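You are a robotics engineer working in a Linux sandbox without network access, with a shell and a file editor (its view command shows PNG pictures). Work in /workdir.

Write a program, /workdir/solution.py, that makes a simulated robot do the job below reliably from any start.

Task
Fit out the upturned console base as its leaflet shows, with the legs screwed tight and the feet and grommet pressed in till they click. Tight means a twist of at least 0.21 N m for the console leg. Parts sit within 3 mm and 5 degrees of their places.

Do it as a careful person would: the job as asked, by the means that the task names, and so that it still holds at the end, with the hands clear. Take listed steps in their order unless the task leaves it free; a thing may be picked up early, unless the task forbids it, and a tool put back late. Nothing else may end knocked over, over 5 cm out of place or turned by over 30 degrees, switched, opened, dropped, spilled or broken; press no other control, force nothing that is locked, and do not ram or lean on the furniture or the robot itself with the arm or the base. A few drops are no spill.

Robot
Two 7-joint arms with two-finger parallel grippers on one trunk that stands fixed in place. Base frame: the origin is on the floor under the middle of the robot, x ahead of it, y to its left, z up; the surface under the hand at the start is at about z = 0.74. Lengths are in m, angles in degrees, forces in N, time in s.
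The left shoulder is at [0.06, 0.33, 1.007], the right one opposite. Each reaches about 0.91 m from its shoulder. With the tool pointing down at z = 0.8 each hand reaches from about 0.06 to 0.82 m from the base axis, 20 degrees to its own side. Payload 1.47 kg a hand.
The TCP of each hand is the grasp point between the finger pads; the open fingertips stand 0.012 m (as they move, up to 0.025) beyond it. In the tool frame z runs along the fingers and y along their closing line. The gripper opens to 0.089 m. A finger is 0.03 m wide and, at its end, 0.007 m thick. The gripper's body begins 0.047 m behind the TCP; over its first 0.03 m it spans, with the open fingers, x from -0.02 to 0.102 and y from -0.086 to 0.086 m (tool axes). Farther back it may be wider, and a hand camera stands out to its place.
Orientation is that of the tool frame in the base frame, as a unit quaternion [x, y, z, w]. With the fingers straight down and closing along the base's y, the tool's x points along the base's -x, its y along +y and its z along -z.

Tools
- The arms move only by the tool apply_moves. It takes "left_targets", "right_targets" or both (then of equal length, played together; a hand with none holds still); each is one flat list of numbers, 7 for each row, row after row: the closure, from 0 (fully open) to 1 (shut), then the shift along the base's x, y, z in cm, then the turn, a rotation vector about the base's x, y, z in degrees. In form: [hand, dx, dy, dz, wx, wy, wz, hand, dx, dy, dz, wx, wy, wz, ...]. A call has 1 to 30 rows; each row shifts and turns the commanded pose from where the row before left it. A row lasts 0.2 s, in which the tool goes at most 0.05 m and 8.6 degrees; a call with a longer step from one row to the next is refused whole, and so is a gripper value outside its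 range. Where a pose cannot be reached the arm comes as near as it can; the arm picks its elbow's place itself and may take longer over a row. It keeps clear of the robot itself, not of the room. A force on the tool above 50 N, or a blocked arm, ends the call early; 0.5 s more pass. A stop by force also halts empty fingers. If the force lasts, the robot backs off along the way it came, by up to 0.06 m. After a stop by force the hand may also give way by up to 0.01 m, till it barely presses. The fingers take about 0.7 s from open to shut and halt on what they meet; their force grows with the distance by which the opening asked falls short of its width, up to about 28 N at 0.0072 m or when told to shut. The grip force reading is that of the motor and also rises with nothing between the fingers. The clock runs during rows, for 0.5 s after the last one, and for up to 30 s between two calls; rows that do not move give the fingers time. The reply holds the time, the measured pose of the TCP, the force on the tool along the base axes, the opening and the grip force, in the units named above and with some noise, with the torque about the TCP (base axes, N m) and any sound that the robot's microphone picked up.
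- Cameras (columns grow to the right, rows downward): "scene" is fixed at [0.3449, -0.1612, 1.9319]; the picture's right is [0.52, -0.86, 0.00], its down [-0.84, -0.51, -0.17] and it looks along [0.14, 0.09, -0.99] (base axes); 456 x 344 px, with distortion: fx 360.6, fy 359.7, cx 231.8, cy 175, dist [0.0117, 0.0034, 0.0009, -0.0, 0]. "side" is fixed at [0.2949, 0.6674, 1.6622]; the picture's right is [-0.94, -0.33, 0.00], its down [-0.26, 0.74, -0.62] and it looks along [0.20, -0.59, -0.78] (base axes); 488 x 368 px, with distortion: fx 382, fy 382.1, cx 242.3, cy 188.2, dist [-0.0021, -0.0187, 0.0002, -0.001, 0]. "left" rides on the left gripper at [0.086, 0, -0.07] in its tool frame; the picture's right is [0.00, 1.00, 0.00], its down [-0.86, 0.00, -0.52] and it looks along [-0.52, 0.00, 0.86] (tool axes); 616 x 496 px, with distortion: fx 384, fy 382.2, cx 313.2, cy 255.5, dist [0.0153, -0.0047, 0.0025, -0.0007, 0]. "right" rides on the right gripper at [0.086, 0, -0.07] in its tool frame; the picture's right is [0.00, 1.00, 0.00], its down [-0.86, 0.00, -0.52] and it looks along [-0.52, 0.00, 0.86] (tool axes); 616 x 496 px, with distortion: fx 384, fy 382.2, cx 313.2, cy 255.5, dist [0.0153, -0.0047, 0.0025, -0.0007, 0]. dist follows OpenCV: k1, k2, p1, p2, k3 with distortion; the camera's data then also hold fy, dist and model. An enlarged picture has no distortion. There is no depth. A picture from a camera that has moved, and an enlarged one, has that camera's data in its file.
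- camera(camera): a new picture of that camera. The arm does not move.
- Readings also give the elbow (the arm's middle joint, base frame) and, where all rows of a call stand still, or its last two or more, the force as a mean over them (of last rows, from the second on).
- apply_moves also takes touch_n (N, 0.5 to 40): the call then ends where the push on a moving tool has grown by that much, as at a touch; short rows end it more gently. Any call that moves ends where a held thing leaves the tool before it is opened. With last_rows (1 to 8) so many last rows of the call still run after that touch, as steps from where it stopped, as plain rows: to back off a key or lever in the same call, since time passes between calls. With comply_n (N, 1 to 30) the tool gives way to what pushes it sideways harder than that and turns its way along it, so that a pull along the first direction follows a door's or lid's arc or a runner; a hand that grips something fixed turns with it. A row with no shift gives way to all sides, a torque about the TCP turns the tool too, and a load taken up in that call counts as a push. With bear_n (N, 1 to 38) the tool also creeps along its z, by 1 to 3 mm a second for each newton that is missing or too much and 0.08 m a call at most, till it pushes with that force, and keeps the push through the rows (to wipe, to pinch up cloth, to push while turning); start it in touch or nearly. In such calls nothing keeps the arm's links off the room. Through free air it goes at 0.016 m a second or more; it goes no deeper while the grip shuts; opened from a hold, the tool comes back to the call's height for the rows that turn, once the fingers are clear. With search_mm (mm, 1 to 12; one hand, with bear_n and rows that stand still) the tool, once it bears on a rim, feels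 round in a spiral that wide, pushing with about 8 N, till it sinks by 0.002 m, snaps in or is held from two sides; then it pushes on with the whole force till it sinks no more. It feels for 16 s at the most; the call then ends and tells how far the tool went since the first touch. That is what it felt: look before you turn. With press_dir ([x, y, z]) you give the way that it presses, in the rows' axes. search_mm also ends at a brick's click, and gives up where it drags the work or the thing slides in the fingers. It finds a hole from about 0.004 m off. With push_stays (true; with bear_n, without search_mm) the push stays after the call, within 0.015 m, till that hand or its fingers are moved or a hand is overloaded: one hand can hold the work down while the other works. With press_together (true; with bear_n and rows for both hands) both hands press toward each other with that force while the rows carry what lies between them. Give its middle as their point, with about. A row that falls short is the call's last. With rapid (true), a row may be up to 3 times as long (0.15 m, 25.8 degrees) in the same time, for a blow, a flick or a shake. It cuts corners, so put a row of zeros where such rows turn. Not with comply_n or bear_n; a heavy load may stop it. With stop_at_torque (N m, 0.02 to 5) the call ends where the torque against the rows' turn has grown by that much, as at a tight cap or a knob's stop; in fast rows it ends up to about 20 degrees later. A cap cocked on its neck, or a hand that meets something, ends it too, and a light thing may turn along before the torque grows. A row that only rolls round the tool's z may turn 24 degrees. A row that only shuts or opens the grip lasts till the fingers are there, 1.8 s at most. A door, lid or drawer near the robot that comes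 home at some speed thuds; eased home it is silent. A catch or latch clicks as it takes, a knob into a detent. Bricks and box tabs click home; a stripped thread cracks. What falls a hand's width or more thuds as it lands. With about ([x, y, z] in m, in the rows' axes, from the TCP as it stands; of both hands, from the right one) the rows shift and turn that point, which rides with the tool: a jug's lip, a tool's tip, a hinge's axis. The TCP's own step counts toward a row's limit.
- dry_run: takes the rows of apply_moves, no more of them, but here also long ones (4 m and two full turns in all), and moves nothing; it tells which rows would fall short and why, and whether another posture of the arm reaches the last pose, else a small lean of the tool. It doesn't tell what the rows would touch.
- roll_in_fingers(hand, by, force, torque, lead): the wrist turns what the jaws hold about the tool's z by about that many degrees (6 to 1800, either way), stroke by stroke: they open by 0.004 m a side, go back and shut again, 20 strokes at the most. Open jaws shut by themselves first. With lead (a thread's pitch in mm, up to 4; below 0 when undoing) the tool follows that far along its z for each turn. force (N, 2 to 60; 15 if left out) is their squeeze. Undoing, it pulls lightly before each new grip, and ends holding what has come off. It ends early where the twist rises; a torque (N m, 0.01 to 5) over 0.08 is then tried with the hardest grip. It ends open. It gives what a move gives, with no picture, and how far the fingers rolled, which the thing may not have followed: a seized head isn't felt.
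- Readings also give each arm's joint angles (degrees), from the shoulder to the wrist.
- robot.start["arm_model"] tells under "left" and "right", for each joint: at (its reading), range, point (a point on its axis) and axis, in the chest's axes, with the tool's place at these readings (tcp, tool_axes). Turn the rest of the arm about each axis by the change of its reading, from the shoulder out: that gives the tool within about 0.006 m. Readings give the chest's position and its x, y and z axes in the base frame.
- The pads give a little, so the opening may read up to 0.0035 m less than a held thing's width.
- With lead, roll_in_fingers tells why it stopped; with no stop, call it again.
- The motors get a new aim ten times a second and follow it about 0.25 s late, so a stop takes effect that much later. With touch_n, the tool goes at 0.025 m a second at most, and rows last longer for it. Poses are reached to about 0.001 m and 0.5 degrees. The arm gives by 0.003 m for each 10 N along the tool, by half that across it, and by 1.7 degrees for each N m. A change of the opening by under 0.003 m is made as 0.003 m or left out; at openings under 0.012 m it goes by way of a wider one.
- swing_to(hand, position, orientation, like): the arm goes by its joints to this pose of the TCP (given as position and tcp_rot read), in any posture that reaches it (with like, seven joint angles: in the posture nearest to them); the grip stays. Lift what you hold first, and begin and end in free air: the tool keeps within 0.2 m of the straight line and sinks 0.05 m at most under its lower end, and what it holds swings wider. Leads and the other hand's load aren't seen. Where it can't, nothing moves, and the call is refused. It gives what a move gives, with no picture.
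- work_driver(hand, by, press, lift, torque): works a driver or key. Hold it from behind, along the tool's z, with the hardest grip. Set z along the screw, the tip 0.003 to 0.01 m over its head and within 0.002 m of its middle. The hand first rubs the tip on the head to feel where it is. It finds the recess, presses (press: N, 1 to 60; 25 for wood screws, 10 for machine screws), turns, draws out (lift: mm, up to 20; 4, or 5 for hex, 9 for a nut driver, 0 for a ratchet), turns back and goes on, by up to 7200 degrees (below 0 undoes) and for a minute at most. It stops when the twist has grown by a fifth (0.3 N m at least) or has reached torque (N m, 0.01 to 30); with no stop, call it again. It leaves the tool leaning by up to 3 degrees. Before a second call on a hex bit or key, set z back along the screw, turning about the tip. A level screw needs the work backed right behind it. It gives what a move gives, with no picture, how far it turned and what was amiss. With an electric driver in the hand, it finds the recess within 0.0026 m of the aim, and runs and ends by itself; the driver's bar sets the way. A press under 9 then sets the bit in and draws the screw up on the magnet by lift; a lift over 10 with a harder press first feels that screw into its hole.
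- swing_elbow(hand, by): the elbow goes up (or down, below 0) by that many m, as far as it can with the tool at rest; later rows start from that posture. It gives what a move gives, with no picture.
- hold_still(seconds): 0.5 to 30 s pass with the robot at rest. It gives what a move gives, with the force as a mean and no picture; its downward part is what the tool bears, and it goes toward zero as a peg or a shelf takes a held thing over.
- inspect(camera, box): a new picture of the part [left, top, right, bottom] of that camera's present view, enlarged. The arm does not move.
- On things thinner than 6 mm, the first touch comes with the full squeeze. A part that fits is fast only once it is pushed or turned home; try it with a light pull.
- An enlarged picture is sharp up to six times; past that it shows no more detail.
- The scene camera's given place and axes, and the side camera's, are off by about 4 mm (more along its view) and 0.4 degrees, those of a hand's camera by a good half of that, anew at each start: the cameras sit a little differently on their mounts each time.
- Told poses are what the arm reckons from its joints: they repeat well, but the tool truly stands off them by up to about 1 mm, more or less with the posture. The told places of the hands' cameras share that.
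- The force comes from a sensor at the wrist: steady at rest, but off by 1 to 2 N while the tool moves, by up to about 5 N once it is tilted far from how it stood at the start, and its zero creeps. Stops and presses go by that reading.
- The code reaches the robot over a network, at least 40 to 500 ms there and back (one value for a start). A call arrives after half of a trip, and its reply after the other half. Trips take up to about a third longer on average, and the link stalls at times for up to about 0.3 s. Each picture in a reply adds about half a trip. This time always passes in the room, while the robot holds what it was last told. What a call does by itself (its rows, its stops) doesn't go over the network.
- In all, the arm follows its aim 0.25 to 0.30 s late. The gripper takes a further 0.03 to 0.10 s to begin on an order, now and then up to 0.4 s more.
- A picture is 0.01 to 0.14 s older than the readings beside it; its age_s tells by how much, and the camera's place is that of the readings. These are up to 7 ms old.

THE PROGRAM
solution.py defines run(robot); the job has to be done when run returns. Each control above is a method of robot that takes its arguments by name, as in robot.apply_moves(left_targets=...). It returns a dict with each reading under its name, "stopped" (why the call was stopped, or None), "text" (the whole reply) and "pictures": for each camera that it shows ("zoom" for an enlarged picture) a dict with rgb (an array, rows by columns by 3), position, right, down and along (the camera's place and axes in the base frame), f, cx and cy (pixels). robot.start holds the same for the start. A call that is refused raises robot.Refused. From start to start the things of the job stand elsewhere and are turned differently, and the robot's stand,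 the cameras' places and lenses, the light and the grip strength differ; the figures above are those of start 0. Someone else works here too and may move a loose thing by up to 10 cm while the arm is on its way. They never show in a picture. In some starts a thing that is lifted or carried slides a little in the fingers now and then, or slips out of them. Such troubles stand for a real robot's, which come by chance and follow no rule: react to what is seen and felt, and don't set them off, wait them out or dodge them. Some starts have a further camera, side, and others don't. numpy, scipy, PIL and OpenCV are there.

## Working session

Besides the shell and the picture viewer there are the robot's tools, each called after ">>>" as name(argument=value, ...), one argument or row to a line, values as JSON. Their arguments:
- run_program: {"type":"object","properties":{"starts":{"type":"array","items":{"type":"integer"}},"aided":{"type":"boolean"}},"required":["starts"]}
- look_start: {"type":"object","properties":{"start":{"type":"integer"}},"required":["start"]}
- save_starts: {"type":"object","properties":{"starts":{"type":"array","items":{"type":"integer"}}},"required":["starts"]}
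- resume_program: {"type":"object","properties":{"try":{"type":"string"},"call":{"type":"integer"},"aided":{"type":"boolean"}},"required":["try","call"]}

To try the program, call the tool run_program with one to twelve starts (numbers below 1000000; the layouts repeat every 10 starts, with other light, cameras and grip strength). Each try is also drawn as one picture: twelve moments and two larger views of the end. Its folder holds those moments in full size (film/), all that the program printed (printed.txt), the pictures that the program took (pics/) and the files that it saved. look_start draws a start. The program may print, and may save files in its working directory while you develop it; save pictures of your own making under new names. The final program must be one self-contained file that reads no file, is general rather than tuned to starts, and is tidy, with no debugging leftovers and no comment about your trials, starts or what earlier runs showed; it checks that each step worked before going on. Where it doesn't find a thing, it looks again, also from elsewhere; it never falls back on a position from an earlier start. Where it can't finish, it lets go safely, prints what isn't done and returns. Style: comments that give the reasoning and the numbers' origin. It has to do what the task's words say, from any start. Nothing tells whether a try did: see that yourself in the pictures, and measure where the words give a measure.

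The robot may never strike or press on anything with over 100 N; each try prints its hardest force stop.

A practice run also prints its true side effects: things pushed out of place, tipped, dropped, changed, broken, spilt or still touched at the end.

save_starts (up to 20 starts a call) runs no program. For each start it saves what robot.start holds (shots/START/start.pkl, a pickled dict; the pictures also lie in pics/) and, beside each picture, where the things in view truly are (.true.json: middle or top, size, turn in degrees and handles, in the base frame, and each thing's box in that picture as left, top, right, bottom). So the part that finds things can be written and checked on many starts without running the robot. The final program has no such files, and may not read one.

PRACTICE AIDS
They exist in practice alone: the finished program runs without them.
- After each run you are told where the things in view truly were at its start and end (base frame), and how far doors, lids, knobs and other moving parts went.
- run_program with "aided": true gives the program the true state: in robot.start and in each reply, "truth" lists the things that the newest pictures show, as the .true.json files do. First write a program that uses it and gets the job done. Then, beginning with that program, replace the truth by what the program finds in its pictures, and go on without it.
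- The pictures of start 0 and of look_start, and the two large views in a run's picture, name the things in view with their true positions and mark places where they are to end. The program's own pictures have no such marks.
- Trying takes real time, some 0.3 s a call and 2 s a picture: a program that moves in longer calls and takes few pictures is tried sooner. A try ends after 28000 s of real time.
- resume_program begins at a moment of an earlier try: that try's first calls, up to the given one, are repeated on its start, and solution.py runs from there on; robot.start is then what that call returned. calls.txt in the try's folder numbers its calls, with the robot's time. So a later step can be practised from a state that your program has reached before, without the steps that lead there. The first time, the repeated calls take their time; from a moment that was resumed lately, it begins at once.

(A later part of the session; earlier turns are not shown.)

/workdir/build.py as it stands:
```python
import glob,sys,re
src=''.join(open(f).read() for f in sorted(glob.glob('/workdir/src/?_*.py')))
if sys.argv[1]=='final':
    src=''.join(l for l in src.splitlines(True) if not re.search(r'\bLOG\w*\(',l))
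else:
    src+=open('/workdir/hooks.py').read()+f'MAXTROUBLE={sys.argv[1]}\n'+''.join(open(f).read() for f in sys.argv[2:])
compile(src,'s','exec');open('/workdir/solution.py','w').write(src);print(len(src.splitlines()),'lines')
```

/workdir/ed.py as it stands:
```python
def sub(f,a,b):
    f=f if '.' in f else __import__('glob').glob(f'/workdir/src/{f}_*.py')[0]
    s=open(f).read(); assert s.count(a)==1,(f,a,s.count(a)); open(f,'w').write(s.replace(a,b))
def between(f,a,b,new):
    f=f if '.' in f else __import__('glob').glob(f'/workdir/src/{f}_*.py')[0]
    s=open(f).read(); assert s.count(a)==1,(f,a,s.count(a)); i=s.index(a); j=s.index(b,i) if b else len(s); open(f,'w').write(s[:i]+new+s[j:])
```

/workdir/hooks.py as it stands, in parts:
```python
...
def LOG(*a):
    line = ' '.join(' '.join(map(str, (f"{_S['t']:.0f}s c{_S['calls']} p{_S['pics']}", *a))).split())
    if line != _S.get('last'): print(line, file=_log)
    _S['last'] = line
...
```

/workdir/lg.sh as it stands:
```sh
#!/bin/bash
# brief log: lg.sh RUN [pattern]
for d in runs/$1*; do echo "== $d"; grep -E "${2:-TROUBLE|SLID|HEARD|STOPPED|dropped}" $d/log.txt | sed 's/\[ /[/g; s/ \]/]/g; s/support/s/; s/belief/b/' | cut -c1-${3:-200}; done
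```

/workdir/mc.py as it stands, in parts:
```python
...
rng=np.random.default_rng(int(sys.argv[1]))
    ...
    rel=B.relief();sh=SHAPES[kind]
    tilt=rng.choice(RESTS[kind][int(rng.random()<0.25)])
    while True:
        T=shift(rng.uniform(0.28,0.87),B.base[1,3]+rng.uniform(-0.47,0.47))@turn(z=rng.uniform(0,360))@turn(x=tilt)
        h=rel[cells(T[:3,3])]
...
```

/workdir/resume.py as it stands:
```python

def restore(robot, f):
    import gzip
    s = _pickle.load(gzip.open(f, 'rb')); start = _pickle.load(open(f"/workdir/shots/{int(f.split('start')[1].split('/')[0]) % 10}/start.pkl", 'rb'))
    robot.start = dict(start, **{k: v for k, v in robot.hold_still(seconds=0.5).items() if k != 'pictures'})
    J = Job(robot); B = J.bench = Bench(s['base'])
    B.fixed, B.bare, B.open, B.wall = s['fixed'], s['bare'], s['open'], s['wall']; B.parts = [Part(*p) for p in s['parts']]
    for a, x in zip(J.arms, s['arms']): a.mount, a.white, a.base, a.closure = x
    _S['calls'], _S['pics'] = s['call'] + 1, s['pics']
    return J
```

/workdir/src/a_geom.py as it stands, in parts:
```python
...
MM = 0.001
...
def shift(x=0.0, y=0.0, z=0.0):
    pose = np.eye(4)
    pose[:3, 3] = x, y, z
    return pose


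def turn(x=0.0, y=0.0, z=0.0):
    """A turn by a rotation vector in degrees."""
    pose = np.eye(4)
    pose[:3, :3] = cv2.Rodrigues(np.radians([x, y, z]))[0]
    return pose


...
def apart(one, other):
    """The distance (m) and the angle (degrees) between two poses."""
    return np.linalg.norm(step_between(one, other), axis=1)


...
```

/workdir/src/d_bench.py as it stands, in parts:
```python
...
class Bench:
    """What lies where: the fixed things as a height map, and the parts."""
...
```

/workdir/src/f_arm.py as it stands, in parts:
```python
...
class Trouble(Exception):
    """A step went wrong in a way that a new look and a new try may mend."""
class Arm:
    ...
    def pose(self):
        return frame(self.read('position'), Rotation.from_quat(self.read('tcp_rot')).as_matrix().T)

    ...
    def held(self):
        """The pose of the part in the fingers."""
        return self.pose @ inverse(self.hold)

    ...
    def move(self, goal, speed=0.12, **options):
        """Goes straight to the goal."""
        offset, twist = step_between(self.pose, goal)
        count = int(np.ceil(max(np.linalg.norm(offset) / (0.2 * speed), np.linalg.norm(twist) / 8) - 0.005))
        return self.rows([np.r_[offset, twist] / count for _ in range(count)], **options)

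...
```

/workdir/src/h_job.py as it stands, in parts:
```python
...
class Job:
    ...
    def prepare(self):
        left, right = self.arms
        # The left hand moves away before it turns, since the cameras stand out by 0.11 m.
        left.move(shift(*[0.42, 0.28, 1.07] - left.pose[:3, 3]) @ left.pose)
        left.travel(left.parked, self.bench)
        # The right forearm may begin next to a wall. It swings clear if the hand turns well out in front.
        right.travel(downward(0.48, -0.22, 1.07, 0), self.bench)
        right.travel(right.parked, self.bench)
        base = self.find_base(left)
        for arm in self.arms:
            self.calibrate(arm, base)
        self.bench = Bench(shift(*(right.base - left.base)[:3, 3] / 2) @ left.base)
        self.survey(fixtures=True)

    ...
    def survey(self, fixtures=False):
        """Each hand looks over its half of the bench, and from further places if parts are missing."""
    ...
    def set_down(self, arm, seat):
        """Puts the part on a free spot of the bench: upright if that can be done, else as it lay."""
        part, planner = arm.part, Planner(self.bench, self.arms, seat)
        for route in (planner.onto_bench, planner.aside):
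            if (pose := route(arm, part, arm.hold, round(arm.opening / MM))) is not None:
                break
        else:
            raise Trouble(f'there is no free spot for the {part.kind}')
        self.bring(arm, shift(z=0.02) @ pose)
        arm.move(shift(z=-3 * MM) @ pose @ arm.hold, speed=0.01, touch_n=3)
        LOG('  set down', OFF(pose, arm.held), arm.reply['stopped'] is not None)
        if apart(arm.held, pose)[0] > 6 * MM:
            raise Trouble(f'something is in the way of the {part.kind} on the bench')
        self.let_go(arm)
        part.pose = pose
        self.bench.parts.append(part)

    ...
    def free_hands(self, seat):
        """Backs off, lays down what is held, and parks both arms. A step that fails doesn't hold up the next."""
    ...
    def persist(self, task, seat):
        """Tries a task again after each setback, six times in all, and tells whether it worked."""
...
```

```bash
cd /workdir; ./lg.sh 022 . 170
```

```text
== runs/022_start54
1682s c1004 p161 found plinth 0.72 [620. 442.8 774.1] h-179.9 t0.0
1682s c1004 p161 found plinth 0.79 [635.9 -452.8 757.3] h-0.0 t66.4
1682s c1004 p161 found foot 0.73 [802.3 -338.7 751.5] h-130.8 t0.0
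1682s c1004 p161 found foot 0.78 [405.6 -96.7 751.7] h-64.2 t0.0
1682s c1004 p161 found foot 0.8 [400.3 120.2 751.] h-112.9 t0.0
1682s c1004 p161 found foot 0.78 [404.8 28.2 750.6] h-51.4 t0.0
1682s c1004 p161 choose far plinth left [620. 442.8 774.1] h-179.9 t0.0 onto_bench cost 3.9 w12/32 bite14 pitch0 lean0 slope0 h0 3
1697s c1013 p162 study [620. 442.7 774.5] h-180.0 t0.7 s 0.83 b 0.77
1699s c1016 p163 study [620. 442.6 774.6] h-180.0 t0.8 s 0.83 b 0.74
1699s c1016 p163 choose far plinth left [620. 442.6 774.6] h-180.0 t0.0 onto_bench cost 4.0 w12/32 bite14 pitch0 lean0 slope0 h0 3
1704s c1019 p163 grip 12.0 [0.1 0.2 -0.3][-0.1 -0. 0.4] [1.2 -0.7 1.4]
1707s c1022 p164 hold [-0.2 -0.2 0.3][0. -0. -0.2] s 0.87
1718s c1029 p165 hold [0.1 -0.2 0.1][0. -0. 0.1] s 0.87
1722s c1031 p165 set down [0.5 0.6 -0.1][0.2 0. 0.1] True
1725s c1033 p165 choose far plinth right [320. -60. 770.9] h120.0 t0.0 into_seat cost -1.1 w12/32 bite14 pitch0 lean0 slope0 h120 2
1736s c1042 p166 study [319. -60.4 770.6] h120.1 t0.8 s 0.84 b 0.79
1739s c1045 p167 study [319.1 -60.6 770.7] h120.1 t0.7 s 0.84 b 0.79
1739s c1045 p167 choose far plinth right [319.1 -60.6 770.7] h120.1 t0.0 into_seat cost -1.0 w12/32 bite14 pitch0 lean0 slope0 h120 1
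1744s c1048 p167 grip 12.0 [0.2 -0.7 -0.1][0. -0.2 0.] [-0.8 0. 1.2]
1747s c1051 p168 hold [-0.2 0. -0.][-0. -0. 0.1] s 0.87
1754s c1057 p169 hold [-0.3 0.1 0.2][-0. -0. 0.1] s 0.83
1759s c1059 p169 insert [0.1 0. 37.5][0.1 0. -0.3] [-1. 0.5 1.6] []
1764s c1060 p169 insert [-0.1 1. 27.8][1.2 0.1 -0.3] [-0.4 0.1 -0.7] []
1783s c1061 p169 insert [-0.1 1.5 -0.4][0.4 0.3 -0.9] [3.7 -0.1 -1.9] []
1787s c1065 p170 seat [-0. 1.2 -0.5][-0.5 0.1 -0.1] s 0.63
```

```bash
cd /workdir; cat > x.py <<'E'
STATES = {54: 'state933', 58: 'state697', 59: 'state763'}
def run(robot):
    t = robot.start['t']
    n = min(((abs(t - tt), n) for n, tt in ((54, 1607), (58, 1484), (59, 1435))))[1]
    J = restore(robot, f'/workdir/runs/019_start{n}/{STATES[n]}.gz')
    seats = J.seats[sum(p.fitted for p in J.bench.parts):11]
    J.free_hands(seats[0]); J.survey()
    for seat in seats: print(J.persist(J.fill, seat))
    J.free_hands(seat)
E
python build.py 3 resume.py x.py
```

```text
1600 lines
```

>>> resume_program(
  try="019_start54",
  call=933,
)

```text
start 54: the program ran to its end; ended at 1858 s after 189 calls; force stops 0; side effects: none; picture: runs/023_start54/film.png
truly, at the start (base frame, m): leg plate middle [0.453, 0.181, 0.75], turned 98.0 degrees; leg plate middle [0.348, -0.338, 0.751], turned 2.0 degrees; leg plate middle [0.458, 0.302, 0.752], turned 63.0 degrees; leg plate middle [0.51, -0.35, 0.755], turned -90.0 degrees; plinth board middle [0.62, 0.416, 0.775], turned 180.0 degrees; plinth board middle [0.62, -0.456, 0.775], turned 0.0 degrees; console leg middle [0.605, 0.231, 0.768], turned -9.0 degrees; glide foot middle [0.405, 0.028, 0.751], turned -12.0 degrees; console leg middle [0.431, -0.243, 0.756], turned -108.0 degrees; glide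 foot middle [0.405, -0.097, 0.751], turned -170.0 degrees; console leg middle [0.661, 0.245, 0.768], turned 80.0 degrees; glide foot middle [0.749, 0.068, 0.751], turned 127.0 degrees; console leg middle [0.622, -0.199, 0.768], turned -84.0 degrees; glide foot middle [0.803, -0.339, 0.751], turned -4.0 degrees; cable grommet middle [0.74, -0.06, 0.751], turned -72.0 degrees; console base middle [0.585, -0.02, 0.773], turned -90.0 degrees
truly, at the end (base frame, m): leg plate middle [0.63, 0.075, 0.773], turned 90.0 degrees; leg plate middle [0.63, -0.115, 0.773], turned 90.0 degrees; leg plate middle [0.54, 0.075, 0.773], turned 91.0 degrees; leg plate middle [0.539, -0.116, 0.773], turned -90.0 degrees; plinth board middle [0.642, -0.02, 0.801], turned 90.0 degrees; plinth board middle [0.529, -0.02, 0.801], turned -90.0 degrees; console leg middle [0.54, 0.075, 0.814], turned -52.0 degrees; glide foot middle [0.405, 0.028, 0.751], turned -12.0 degrees; console leg middle [0.54, -0.115, 0.814], turned 82.0 degrees; glide foot middle [0.405, -0.097, 0.751], turned -170.0 degrees; console leg middle [0.63, 0.075, 0.814], turned -30.0 degrees; glide foot middle [0.4, 0.12, 0.751], turned -28.0 degrees; console leg middle [0.63, -0.115, 0.814], turned 60.0 degrees; glide foot middle [0.803, -0.339, 0.751], turned -4.0 degrees; cable grommet middle [0.585, -0.02, 0.768], turned -81.0 degrees
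True
True
```

```bash
cd /workdir; ./lg.sh 023 . 170 | sed -n '/DONE/,$p'
```

```text
(no output)
```

```bash
cd /workdir; ./lg.sh 023 . 170 | sed -n '/choose near/,$p'
```

```text
1773s c1064 p170 choose near plinth right [635.7 -453.2 757.7] h-0.1 t66.4 into_other_hand cost 8.8 w41/61 bite12 pitch-75 lean9 slope-0 h90 5
1781s c1070 p171 study [635.6 -454.3 755.2] h-0.1 t65.8 s 0.87 b 0.89
1783s c1073 p172 study [635.7 -453.8 755.9] h-0.2 t66.1 s 0.84 b 0.91
1783s c1073 p172 choose near plinth right [635.7 -453.8 757.6] h-0.2 t66.1 into_other_hand cost 8.9 w41/61 bite12 pitch-75 lean9 slope-0 h90 5
1790s c1076 p172 grip 40.9 [-0.4 -0.6 -0.4][-0.1 -0.2 -0.2] [0.1 0.4 0.5]
1792s c1079 p173 hold [0.5 0.3 0.5][0. 0. 0.] s 0.80
1804s c1088 p174 hold [1.1 0. -0.4][0. 0. -0.7] s 0.72
1804s c1088 p174 SLID [-0.2 -0.1 0.6][-0. 2.1 -0.3] s 0.81
1817s c1096 p174 grip 12.0 [0.7 -0.8 0.5][0. -0.2 -0.2] [1. -1.1 0.5]
1827s c1104 p175 hold [-0.7 0.1 1.2][-0. -0. 0.7] s 0.84
1835s c1111 p176 hold [0.2 0.1 0.5][-0. -0. -0.3] s 0.85
1840s c1113 p176 insert [0.4 0.6 37.2][0. -0.1 0.2] [0.8 -0.3 0.7] []
1845s c1114 p176 insert [0.1 1.3 -0.4][0.5 0.2 -0.1] [-0.5 0.7 3.5] []
1849s c1118 p177 seat [0.1 0.6 -0.5][-0.4 -0.1 0.1] s 0.62
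```

View /workdir/runs/023_start54/film.png

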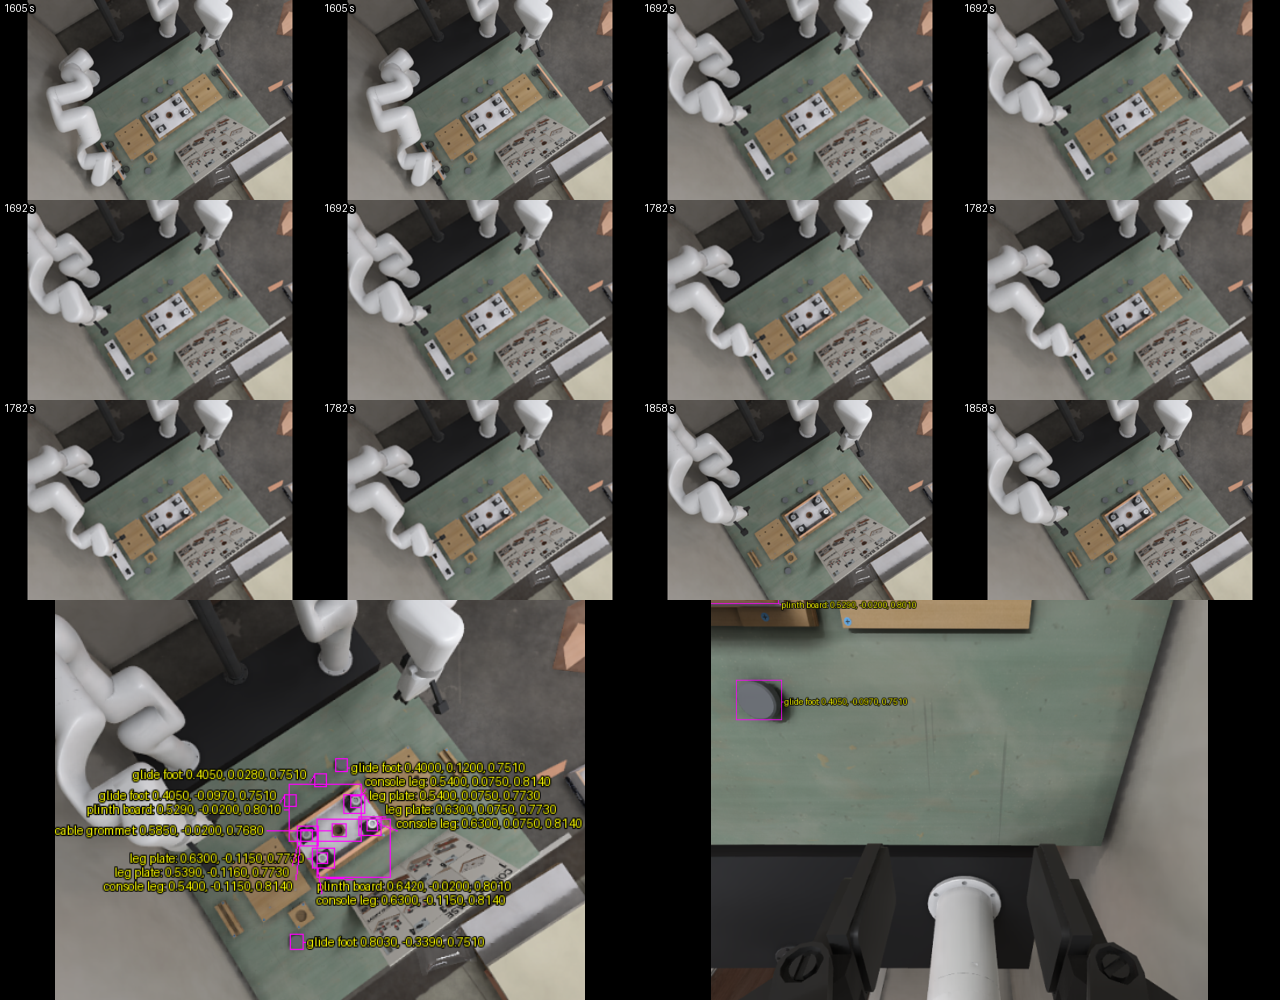

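>>> resume_program(
  try="019_start58",
  call=697,
)

```text
start 58: the program ran to its end; ended at 1897 s after 272 calls; force stops 0; side effects: none; picture: runs/024_start58/film.png
truly, at the start (base frame, m): leg plate middle [0.32, 0.134, 0.751], turned 73.0 degrees; leg plate middle [0.752, -0.038, 0.751], turned 65.0 degrees; leg plate middle [0.747, 0.183, 0.751], turned -178.0 degrees; leg plate middle [0.393, -0.151, 0.751], turned -163.0 degrees; plinth board middle [0.725, 0.397, 0.771], turned -164.0 degrees; plinth board middle [0.686, -0.46, 0.771], turned -173.0 degrees; console leg middle [0.639, 0.253, 0.768], turned 93.0 degrees; glide foot middle [0.394, -0.002, 0.751], turned -58.0 degrees; console leg middle [0.514, -0.33, 0.768], turned 120.0 degrees; glide foot middle [0.425, -0.485, 0.751], turned -108.0 degrees; console leg middle [0.534, 0.262, 0.768], turned 129.0 degrees; glide foot middle [0.819, 0.245, 0.751], turned -177.0 degrees; console leg middle [0.562, -0.277, 0.768], turned 171.0 degrees; glide foot middle [0.338, -0.277, 0.751], turned -25.0 degrees; cable grommet middle [0.796, -0.356, 0.751], turned 57.0 degrees; console base middle [0.585, -0.02, 0.773], turned -90.0 degrees
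truly, at the end (base frame, m): leg plate middle [0.54, -0.116, 0.773], turned 90.0 degrees; leg plate middle [0.539, 0.074, 0.773], turned -90.0 degrees; leg plate middle [0.629, 0.074, 0.773], turned 90.0 degrees; leg plate middle [0.629, -0.116, 0.773], turned -90.0 degrees; plinth board middle [0.641, -0.021, 0.801], turned 90.0 degrees; plinth board middle [0.528, -0.021, 0.801], turned -90.0 degrees; console leg middle [0.54, 0.074, 0.814], turned 55.0 degrees; glide foot middle [0.394, -0.002, 0.751], turned -58.0 degrees; console leg middle [0.54, -0.116, 0.814], turned -38.0 degrees; glide foot middle [0.425, -0.485, 0.751], turned -108.0 degrees; console leg middle [0.63, 0.075, 0.814], turned 33.0 degrees; glide foot middle [0.819, 0.245, 0.751], turned -177.0 degrees; console leg middle [0.63, -0.116, 0.814], turned 143.0 degrees; glide foot middle [0.338, -0.277, 0.751], turned -25.0 degrees; cable grommet middle [0.585, -0.021, 0.768], turned 172.0 degrees
far plinth: something is in the way of the plinth on the bench
True
True
```

>>> resume_program(
  try="019_start59",
  call=763,
)

```text
start 59: the program ran to its end; ended at 1554 s after 106 calls; force stops 0; side effects: none; picture: runs/025_start59/film.png
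truly, at the start (base frame, m): leg plate middle [0.338, 0.053, 0.751], turned -32.0 degrees; leg plate middle [0.366, -0.367, 0.751], turned -54.0 degrees; leg plate middle [0.74, 0.101, 0.751], turned 70.0 degrees; leg plate middle [0.755, -0.19, 0.751], turned 10.0 degrees; plinth board middle [0.62, 0.416, 0.775], turned 180.0 degrees; plinth board middle [0.62, -0.456, 0.775], turned 0.0 degrees; console leg middle [0.744, -0.009, 0.756], turned -51.0 degrees; glide foot middle [0.761, 0.265, 0.751], turned 0.0 degrees; console leg middle [0.574, -0.268, 0.768], turned -49.0 degrees; glide foot middle [0.335, -0.184, 0.751], turned 42.0 degrees; console leg middle [0.577, 0.275, 0.768], turned 36.0 degrees; glide foot middle [0.387, 0.186, 0.751], turned -50.0 degrees; console leg middle [0.413, -0.196, 0.756], turned -76.0 degrees; glide foot middle [0.385, -0.037, 0.751], turned -67.0 degrees; cable grommet middle [0.814, -0.299, 0.751], turned 11.0 degrees; console base middle [0.585, -0.02, 0.773], turned -90.0 degrees
truly, at the end (base frame, m): leg plate middle [0.539, -0.115, 0.773], turned -90.0 degrees; leg plate middle [0.63, -0.115, 0.773], turned -89.0 degrees; leg plate middle [0.539, 0.075, 0.773], turned -90.0 degrees; leg plate middle [0.629, 0.075, 0.773], turned -90.0 degrees; plinth board middle [0.528, -0.02, 0.801], turned -90.0 degrees; plinth board middle [0.641, -0.019, 0.801], turned 90.0 degrees; console leg middle [0.54, 0.075, 0.814], turned 155.0 degrees; glide foot middle [0.761, 0.265, 0.751], turned 0.0 degrees; console leg middle [0.54, -0.115, 0.814], turned 75.0 degrees; glide foot middle [0.335, -0.184, 0.751], turned 42.0 degrees; console leg middle [0.63, -0.115, 0.814], turned -18.0 degrees; glide foot middle [0.387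, 0.186, 0.751], turned -50.0 degrees; console leg middle [0.63, 0.075, 0.814], turned -54.0 degrees; glide foot middle [0.385, -0.037, 0.751], turned -67.0 degrees; cable grommet middle [0.585, -0.02, 0.768], turned -126.0 degrees
True
```

```bash
cd /workdir; ./lg.sh 024 . 150 | sed -n '/choose near/,$p' | cut -d' ' -f3-; ./lg.sh 025 . 150 | sed -n '/choose near/,$p' | cut -d' ' -f3-
```

```text
p144 choose near plinth right [691.6 -432.1 746.5] h178.7 t90.0 onto_bench cost 5.9 w41/61 bite12 pitch45 lean45 slope0 h89 1
p145 study [691.4 -429.8 746.4] h179.2 t89.8 s 0.72 b 0.62
p146 study [691.3 -429.6 746.6] h179.5 t89.8 s 0.71 b 0.58
p146 choose near plinth right [691.3 -429.6 746.6] h179.5 t90.0 onto_bench cost 6.0 w41/61 bite12 pitch45 lean45 slope0 h89 1
p146 grip 40.6 [0. -0.2 0.7][-0.3 -0.4 -0.] [-0.6 0. 0.]
p147 hold [-0.1 0.1 1.][0. 0. -0.5] s 0.77
p148 hold [-0.2 -0.1 0.4][0. -0. 0.6] s 0.81
p148 set down [-0.5 -0.3 -0.3][0.1 0.4 0.1] True
p148 choose near plinth right [340. -120. 771.2] h-135.0 t0.0 into_seat cost -1.5 w12/32 bite14 pitch0 lean0 slope0 h45 1
p149 study [339. -118.7 771.] h-134.5 t0.9 s 0.85 b 0.78
p150 study [338.9 -118.7 771.] h-134.5 t0.8 s 0.85 b 0.79
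p150 choose near plinth right [338.9 -118.7 771.] h-134.5 t0.0 into_seat cost -1.5 w12/32 bite14 pitch0 lean0 slope0 h46 1
p150 grip 12.2 [0.1 -0.1 -0.4][-0.1 -0. 0.3] [0.4 -0.4 0.5]
p151 hold [-0.1 -0.1 0.1][0. -0. -0.2] s 0.89
p152 hold [0.6 -0.1 -0.1][0. 0. -0.] s 0.86
p152 insert [-0. 0.9 49.2][0.2 0.2 -0.2] [0. 0. -1.2] []
p152 insert [0.2 0.2 31.1][1.4 3.5 -0.2] [-2.4 -3.5 5.2] []
p152 insert [1.6 0.3 -0.5][-0.3 -0.9 0.3] [-0.5 1.3 -0.1] []
p153 seat [1.3 0.1 -0.5][-0.5 0. 0.2] s 0.64
p129 choose near plinth left [645.4 350.4 781.5] h-163.1 t28.8 into_seat cost 0.3 w12/32 bite14 pitch0 lean29 slope-29 h17 1
p130 study [647.3 350.5 781.9] h-163.3 t30.1 s 0.82 b 0.77
p131 study [647.1 350.4 781.9] h-163.3 t30.1 s 0.82 b 0.77
p131 choose near plinth left [647.1 350.4 781.9] h-163.3 t30.1 into_seat cost 0.6 w12/32 bite14 pitch0 lean30 slope-30 h17 1
p131 grip 12.0 [-0.5 0.4 0.4][-0. -0.4 -0.] [-1.8 -0.1 0.]
p132 hold [0.4 0.1 0.3][0. -0. -0.1] s 0.87
p133 hold [0.3 -0.1 0.8][0. -0. -0.7] s 0.81
p133 insert [-0. 0.7 37.6][0.4 0.2 0.3] [0.9 -0.2 -1.3] []
p133 insert [0.4 1.1 0.6][0.1 -0.2 0.4] [-0.4 0.9 3.5] []
p134 seat [-0. -0.1 -0.7][-0.7 -0.1 -0.5] s 0.67
```

```bash
cd /workdir; ./lg.sh 024 . 190 | sed -n '/choose far/,/choose near/p' | head -40; n=$(grep -m1 TROUBLE runs/024_start58/log.txt | awk '{print substr($2,2)}'); awk -v n=$n '$1>n-12 && $1<n+14' runs/024_start58/mycalls.txt | cut -c1-190
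```

```text
1573s c767 p121 choose far plinth left [717.2 422.2 770.5] h-163.5 t0.0 onto_bench cost 4.3 w12/32 bite14 pitch0 lean0 slope0 h17 3
1590s c776 p122 study [717.7 421.5 770.5] h-163.7 t0.8 s 0.84 b 0.77
1593s c779 p123 study [717.7 421.4 770.6] h-163.7 t0.7 s 0.84 b 0.76
1593s c779 p123 choose far plinth left [717.7 421.4 770.6] h-163.7 t0.0 onto_bench cost 4.4 w12/32 bite14 pitch0 lean0 slope0 h16 3
1599s c782 p123 grip 12.2 [0.3 -0.5 -0.3][-0.3 0.2 0.1] [0.6 0.1 0.3]
1602s c785 p124 hold [-0.2 -0. -0.5][-0. 0. -0.2] s 0.90
1613s c793 p125 hold [0.4 0. -0.4][-0. 0. 0.1] s 0.88
1618s c795 p125 set down [0.1 0. 6.2][0.2 -0.1 -0.1] True
1618s c795 p125 TROUBLE something is in the way of the plinth on the bench < persist fill deliver set_down
1623s c799 p126 hold [-0. 0. -0.1][0. 0. -0.] s 0.87
1628s c801 p126 set down [0.2 -0.5 4.6][0.2 0. -0.] True
1644s c812 p127 seat [-0.1 1.4 -0.6][-0.3 0.1 -0.1] s 0.26
1724s c876 p139 found plinth 0.77 [381.3 -100.5 771.3] h120.0 t0.0
1724s c876 p139 found plinth 0.79 [691.6 -432.1 746.5] h178.7 t90.0
1724s c876 p139 found foot 0.8 [395.5 -2.8 751.8] h-84.2 t0.0
1724s c876 p139 found foot 0.77 [339. -277. 752.] h-128.0 t0.0
1724s c876 p139 found foot 0.8 [425.3 -484.6 751.] h-25.4 t0.0
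1724s c876 p139 found foot 0.74 [819.8 244.9 750.2] h171.0 t0.0
1724s c876 p139 choose far plinth right [381.3 -100.5 771.3] h120.0 t0.0 into_seat cost -1.1 w12/32 bite14 pitch0 lean0 slope0 h120 2
1737s c882 p140 study [381.6 -99.9 771.2] h119.8 t0.9 s 0.83 b 0.79
1740s c885 p141 study [381.6 -99.7 771.3] h119.8 t1.0 s 0.82 b 0.78
1740s c885 p141 choose far plinth right [381.6 -99.7 771.3] h119.8 t0.0 into_seat cost -1.1 w12/32 bite14 pitch0 lean0 slope0 h120 1
1747s c888 p141 grip 12.2 [-0.5 -0.2 -0.3][-0. -0.3 -0.2] [-0.4 -0.1 0.3]
1750s c891 p142 hold [0.1 -0. 0.4][-0. -0. 0.] s 0.89
1759s c897 p143 hold [0.3 -0. -0.5][0. 0. -0.1] s 0.85
1764s c899 p143 insert [0.2 0.5 44.][-0.3 0.3 -0.1] [-0.1 -0.4 -1.3] []
1770s c900 p143 insert [-0.6 0.2 2.6][-0.3 1.4 -0.1] [-1.6 -0.3 4.9] []
1787s c901 p143 insert [-1.3 1. 2.1][-1.5 1.5 -0.1] [1.4 7. 4.6] []
1792s c905 p144 seat [-1.3 1. -0.5][0.5 -0. 0.] s 0.68
1792s c905 p144 choose near plinth right [691.6 -432.1 746.5] h178.7 t90.0 onto_bench cost 5.9 w41/61 bite12 pitch45 lean45 slope0 h89 1
784 1602.5 left {'seconds': 0.5} [746.8 430.2 856.5] h16.2 t179.7 w 12.2 F [-0.2 -0.4 -1.7] [-8. 54. -1. 54.  1. 72.  7.] 
786 1604.4 left {'left_targets': 1} [746.  430.5 877.5] h16.2 t179.7 w 12.2 F [-0.5  0.  -2.6] [-8. 54. -1. 52.  1. 75.  8.] 
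787 1606.1 left swing [652.3  82.8 936.7] h-21.9 t179.8 w 12.2 F [ 0.1  0.1 -1.7] [22. 36.  0. 71.  0. 73.  1.] 
788 1607.5 left swing [539.  -46.6 937.3] h-40.9 t179.8 w 12.2 F [ 0.4  0.1 -1.7] [38. 28.  1. 83. -0. 68. -2.] 
789 1608.9 left swing [ 395.3 -126.3  879.5] h-60.3 t179.6 w 12.2 F [-0.1 -0.2 -1.8] [ 52.  23.   2. 102.  -0.  55.  -6.] 
790 1610.2 left {'seconds': 0.5} [ 395.1 -126.4  879.8] h-60.3 t179.6 w 12.2 F [-0.1 -0.2 -1.6] [ 52.  23.   2. 102.  -0.  55.  -6.] 
791 1611.7 left {'left_targets': 3} [ 395.8 -126.9  822.1] h-60.2 t179.6 w 12.2 F [-0.1 -0.2 -1.5] [ 52.  28.   2. 104.  -2.  48.  -6.] 
792 1613.0 left {'seconds': 0.5} [ 395.7 -126.8  822.2] h-60.2 t179.6 w 12.2 F [-0.1 -0.2 -1.6] [ 52.  28.   2. 104.  -1.  48.  -6.] 
794 1614.7 left {'left_targets': 1} [ 394.9 -125.7  821.8] h-60.3 t179.7 w 12.2 F [ 0.  -0.2 -1.5] [ 52.  28.   2. 104.  -1.  48.  -6.] 
795 1617.5 left {'left_targets': 12, 'touch_n': 3} [ 395.1 -126.   808.4] h-60.3 t179.7 w 12.2 F [ 0.  -0.2 -1.5] [ 52.  29.   2. 104.  -1.  46.  -6.] ["stopped in row 10 (left hand): the fo
796 1620.2 left {'left_targets': 9, 'touch_n': 15} [ 395.4 -125.7  853.1] h-60.3 t179.8 w 12.2 F [-0.2  0.  -1.6] [ 51.  25.   2. 103.  -1.  52.  -6.] 
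797 1621.7 left {'left_targets': 2} [ 394.4 -125.9  822.4] h-60.3 t179.6 w 12.2 F [ 0.  -0.3 -1.7] [ 52.  28.   2. 104.  -2.  48.  -5.] 
798 1623.0 left {'seconds': 0.5} [ 394.4 -125.9  822.5] h-60.3 t179.6 w 12.2 F [ 0.  -0.3 -1.6] [ 52.  28.   2. 104.  -2.  48.  -5.] 
800 1624.7 left {'left_targets': 1} [ 395.1 -126.8  822. ] h-60.3 t179.6 w 12.2 F [ 0.1 -0.4 -1.6] [ 51.  28.   3. 104.  -1.  48.  -6.] 
801 1627.7 left {'left_targets': 12, 'touch_n': 3} [ 395.4 -125.6  806.8] h-60.3 t179.8 w 12.2 F [-0.2 -0.2 -1.7] [ 51.  30.   3. 105.  -2.  46.  -6.] ["stopped in row 11 (left hand): the fo
802 1629.0 left {'left_targets': 1} [ 395.5 -126.1  807.4] h-60.3 t179.8 w 24.3 F [-0.1 -0.3 -0.4] [ 51.  30.   3. 105.  -2.  46.  -6.] 
803 1630.7 left {'left_targets': 4} [ 395.  -126.   852.1] h-60.3 t179.7 w 24.3 F [-0.1 -0.2 -0.4] [ 51.  25.   3. 103.  -1.  52.  -6.] 
804 1632.9 left swing [ 399.9  330.5 1050.5] h-0.0 t179.8 w 24.3 F [-0.1 -0.1 -0.4] [  0. -27.   0. 129.  -0.  78.   0.] 
805 1634.3 left {'seconds': 0.5} [ 400.2  330.  1050.3] h-0.1 t179.8 w 24.3 F [ 0.  -0.4 -0.2] [  0. -27.   0. 129.  -0.  78.   0.] 
806 1635.3 left {'left_targets': 1} [ 400.2  330.  1050.4] h-0.1 t179.8 w 24.3 F [ 0.  -0.4 -0.3] [  0. -27.   0. 129.  -0.  78.   0.] 
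807 1636.7 left {'left_targets': 1} [ 400.5  329.8 1049.3] h-0.1 t179.6 w 60.5 F [-0.2 -0.3 -0.2] [  0. -27.  -0. 129.   0.  78.  -0.] 
808 1640.1 left swing [667.3  10.4 926.9] h90.4 t179.7 w 60.5 F [-0.3 -0.2 -0.2] [ 28.  51.  -0.  48.   0.  82. 118.] 
```

```bash
cd /workdir; python - <<'E'
from ed import *
sub('h',"""        arm.move(shift(z=-3 * MM) @ pose @ arm.hold, speed=0.01, touch_n=3)
        LOG('  set down'""","""        # After a touch the hand may give way by up to 10 mm, which is too far to drop the part.
        for depth in (3 * MM, 0):
            if arm.held[2, 3] > pose[2, 3] + 1.5 * MM:
                arm.move(shift(z=-depth) @ pose @ arm.hold, speed=0.01, touch_n=3)
        LOG('  set down'""")
sub('h',"""        self.bench = Bench(shift(*(right.base""","""        # Each arm is true to about 1 mm, and so is its calibration.
        if apart(left.base, right.base)[0] > 4 * MM:
            raise Trouble('the arms disagree on where the base is')
        self.bench = Bench(shift(*(right.base""")
sub('mc.py',"RESTS[kind][int(rng.random()<0.25)]","RESTS[kind][int(rng.random()<0.25)] if kind!='plinth' else [0,90,90,90,90,70,110,-22,-154,-90,180]")
sub('mc.py',"rng.uniform(0.28,0.87),B.base[1,3]+rng.uniform(-0.47,0.47))@turn(z=rng.uniform(0,360))","*((rng.uniform(0.28,0.87),B.base[1,3]+rng.uniform(-0.47,0.47)) if kind!='plinth' else (rng.uniform(0.4,0.78),B.base[1,3]+rng.uniform(-0.47,0.47))))@turn(z=rng.uniform(0,360))")
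E
(timeout 550 python mc.py 11 110 plinth > v/m1.txt 2>&1 &) ; timeout 550 python mc.py 12 110 plinth > v/m2.txt 2>&1; sleep 15; cat v/m1.txt v/m2.txt | cut -c1-420
```

```text
13 start45 far plinth [478.4  254.54 809.94] head 33.4 tilt 90.0 ['aside62', 'aside62', 'aside62', 'aside62', 'FAIL'] 3s
17 start41 far plinth [677.93  74.4  810.04] head -15.2 tilt 90.0 ['aside62', 'aside62', 'aside62', 'aside62', 'FAIL'] 3s
32 start48 near plinth [ 472.51 -395.01  798.04] head 103.7 tilt 90.0 ['aside62', 'aside62', 'aside62', 'aside62', 'FAIL'] 3s
33 start44 far plinth [444.73 180.13 797.99] head -80.4 tilt 90.0 ['aside62', 'aside62', 'aside62', 'aside62', 'FAIL'] 3s
36 start49 far plinth [ 434.92 -100.2   798.14] head 88.1 tilt 90.0 ['aside62', 'aside62', 'aside62', 'aside62', 'FAIL'] 3s
42 start30 near plinth [ 533.44 -303.92  810.04] head -148.4 tilt 90.0 ['aside62', 'aside62', 'aside62', 'aside62', 'FAIL'] 2s
44 start41 far plinth [ 569.78 -479.69  810.04] head -156.7 tilt 90.0 ['aside62', 'aside62', 'aside62', 'aside62', 'FAIL'] 2s
49 start49 far plinth [662.34  88.97 800.63] head -68.0 tilt 154.0 ['FAIL'] 0s
56 start41 near plinth [570.3  167.9  810.04] head -58.5 tilt 90.0 ['aside62', 'aside62', 'aside62', 'aside62', 'FAIL'] 3s
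59 start48 near plinth [ 447.54 -419.4   798.04] head 140.6 tilt 90.0 ['aside62', 'aside62', 'aside62', 'aside62', 'FAIL'] 3s
65 start44 near plinth [652.5  306.61 809.99] head 169.7 tilt 90.0 ['aside62', 'aside62', 'aside62', 'aside62', 'FAIL'] 3s
68 start41 near plinth [611.58 170.75 810.04] head 69.9 tilt 90.0 ['aside62', 'aside62', 'aside62', 'aside62', 'FAIL'] 3s
73 start45 far plinth [666.09   5.43 827.94] head -129.2 tilt 90.0 ['aside62', 'aside62', 'aside62', 'aside62', 'FAIL'] 3s
74 start41 near plinth [477.46 105.87 810.04] head -11.3 tilt 90.0 ['aside62', 'aside62', 'aside62', 'aside62', 'FAIL'] 3s
80 start46 far plinth [616.08 356.54 809.74] head 19.8 tilt 90.0 ['aside62', 'aside62', 'aside62', 'aside62', 'FAIL'] 3s
82 start44 far plinth [628.19 341.71 809.99] head 8.7 tilt 90.0 ['aside62', 'aside62', 'aside62', 'aside62', 'FAIL'] 3s
85 start48 near plinth [ 597.4  -370.8   810.04] head 5.3 tilt 90.0 ['aside62', 'aside62', 'aside62', 'aside62', 'FAIL'] 3s
97 start49 near plinth [737.58 269.63 771.13] head -96.8 tilt 22.0 ['FAIL'] 0s
99 start42 far plinth [ 633.18 -456.96  810.14] head 151.4 tilt 90.0 ['aside62', 'aside62', 'aside62', 'aside62', 'FAIL'] 3s
[((np.str_('plinth'), -154, 'FAIL'), 1), ((np.str_('plinth'), -154, 'ok'), 5), ((np.str_('plinth'), -90, 'FAIL'), 17), ((np.str_('plinth'), -22, 'FAIL'), 1), ((np.str_('plinth'), -22, 'ok'), 13), ((np.str_('plinth'), 0, 'ok'), 9), ((np.str_('plinth'), 70, 'ok'), 8), ((np.str_('plinth'), 90, 'ok'), 37), ((np.str_('plinth'), 110, 'ok'), 13), ((np.str_('plinth'), 180, 'aside'), 1), ((np.str_('plinth'), 180, 'ok'), 5)]
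18 start43 near plinth [638.26 279.06 810.39] head -37.9 tilt 90.0 ['aside62', 'aside62', 'aside62', 'aside62', 'FAIL'] 3s
39 start47 near plinth [ 497.05 -238.18  809.94] head 5.4 tilt 90.0 ['aside62', 'aside62', 'aside62', 'aside62', 'FAIL'] 3s
40 start41 far plinth [ 608.99 -384.17  810.04] head -54.8 tilt 90.0 ['aside62', 'aside62', 'aside62', 'aside62', 'FAIL'] 2s
43 start43 far plinth [733.11 -57.17 798.39] head 98.8 tilt 90.0 ['aside62', 'aside62', 'aside62', 'aside62', 'FAIL'] 3s
52 start47 near plinth [651.87 349.48 809.94] head 142.8 tilt 90.0 ['aside62', 'aside62', 'aside62', 'aside62', 'FAIL'] 3s
53 start42 near plinth [400.3  254.54 798.14] head 84.2 tilt 90.0 ['aside62', 'aside62', 'aside62', 'aside62', 'FAIL'] 3s
54 start44 far plinth [ 742.97 -293.37  786.98] head -128.4 tilt 22.0 ['FAIL'] 0s
55 start49 far plinth [703.21  20.32 798.14] head -91.1 tilt 90.0 ['aside62', 'aside62', 'aside62', 'aside62', 'FAIL'] 3s
56 start49 far plinth [ 529.94 -353.18  810.14] head 50.3 tilt 90.0 ['aside62', 'aside62', 'aside62', 'aside62', 'FAIL'] 2s
68 start49 near plinth [ 444.   -371.53  798.14] head -82.6 tilt 90.0 ['aside62', 'aside62', 'aside62', 'aside62', 'FAIL'] 3s
77 start42 near plinth [544.9  143.46 810.14] head -151.9 tilt 90.0 ['aside62', 'aside62', 'aside62', 'aside62', 'FAIL'] 3s
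108 start49 near plinth [477.27 296.35 810.14] head 30.1 tilt 90.0 ['aside62', 'aside62', 'aside62', 'aside62', 'FAIL'] 3s
[((np.str_('plinth'), -154, 'ok'), 9), ((np.str_('plinth'), -90, 'FAIL'), 11), ((np.str_('plinth'), -22, 'FAIL'), 1), ((np.str_('plinth'), -22, 'ok'), 7), ((np.str_('plinth'), 0, 'ok'), 6), ((np.str_('plinth'), 70, 'ok'), 12), ((np.str_('plinth'), 90, 'ok'), 38), ((np.str_('plinth'), 110, 'ok'), 10), ((np.str_('plinth'), 180, 'ok'), 16)]
```

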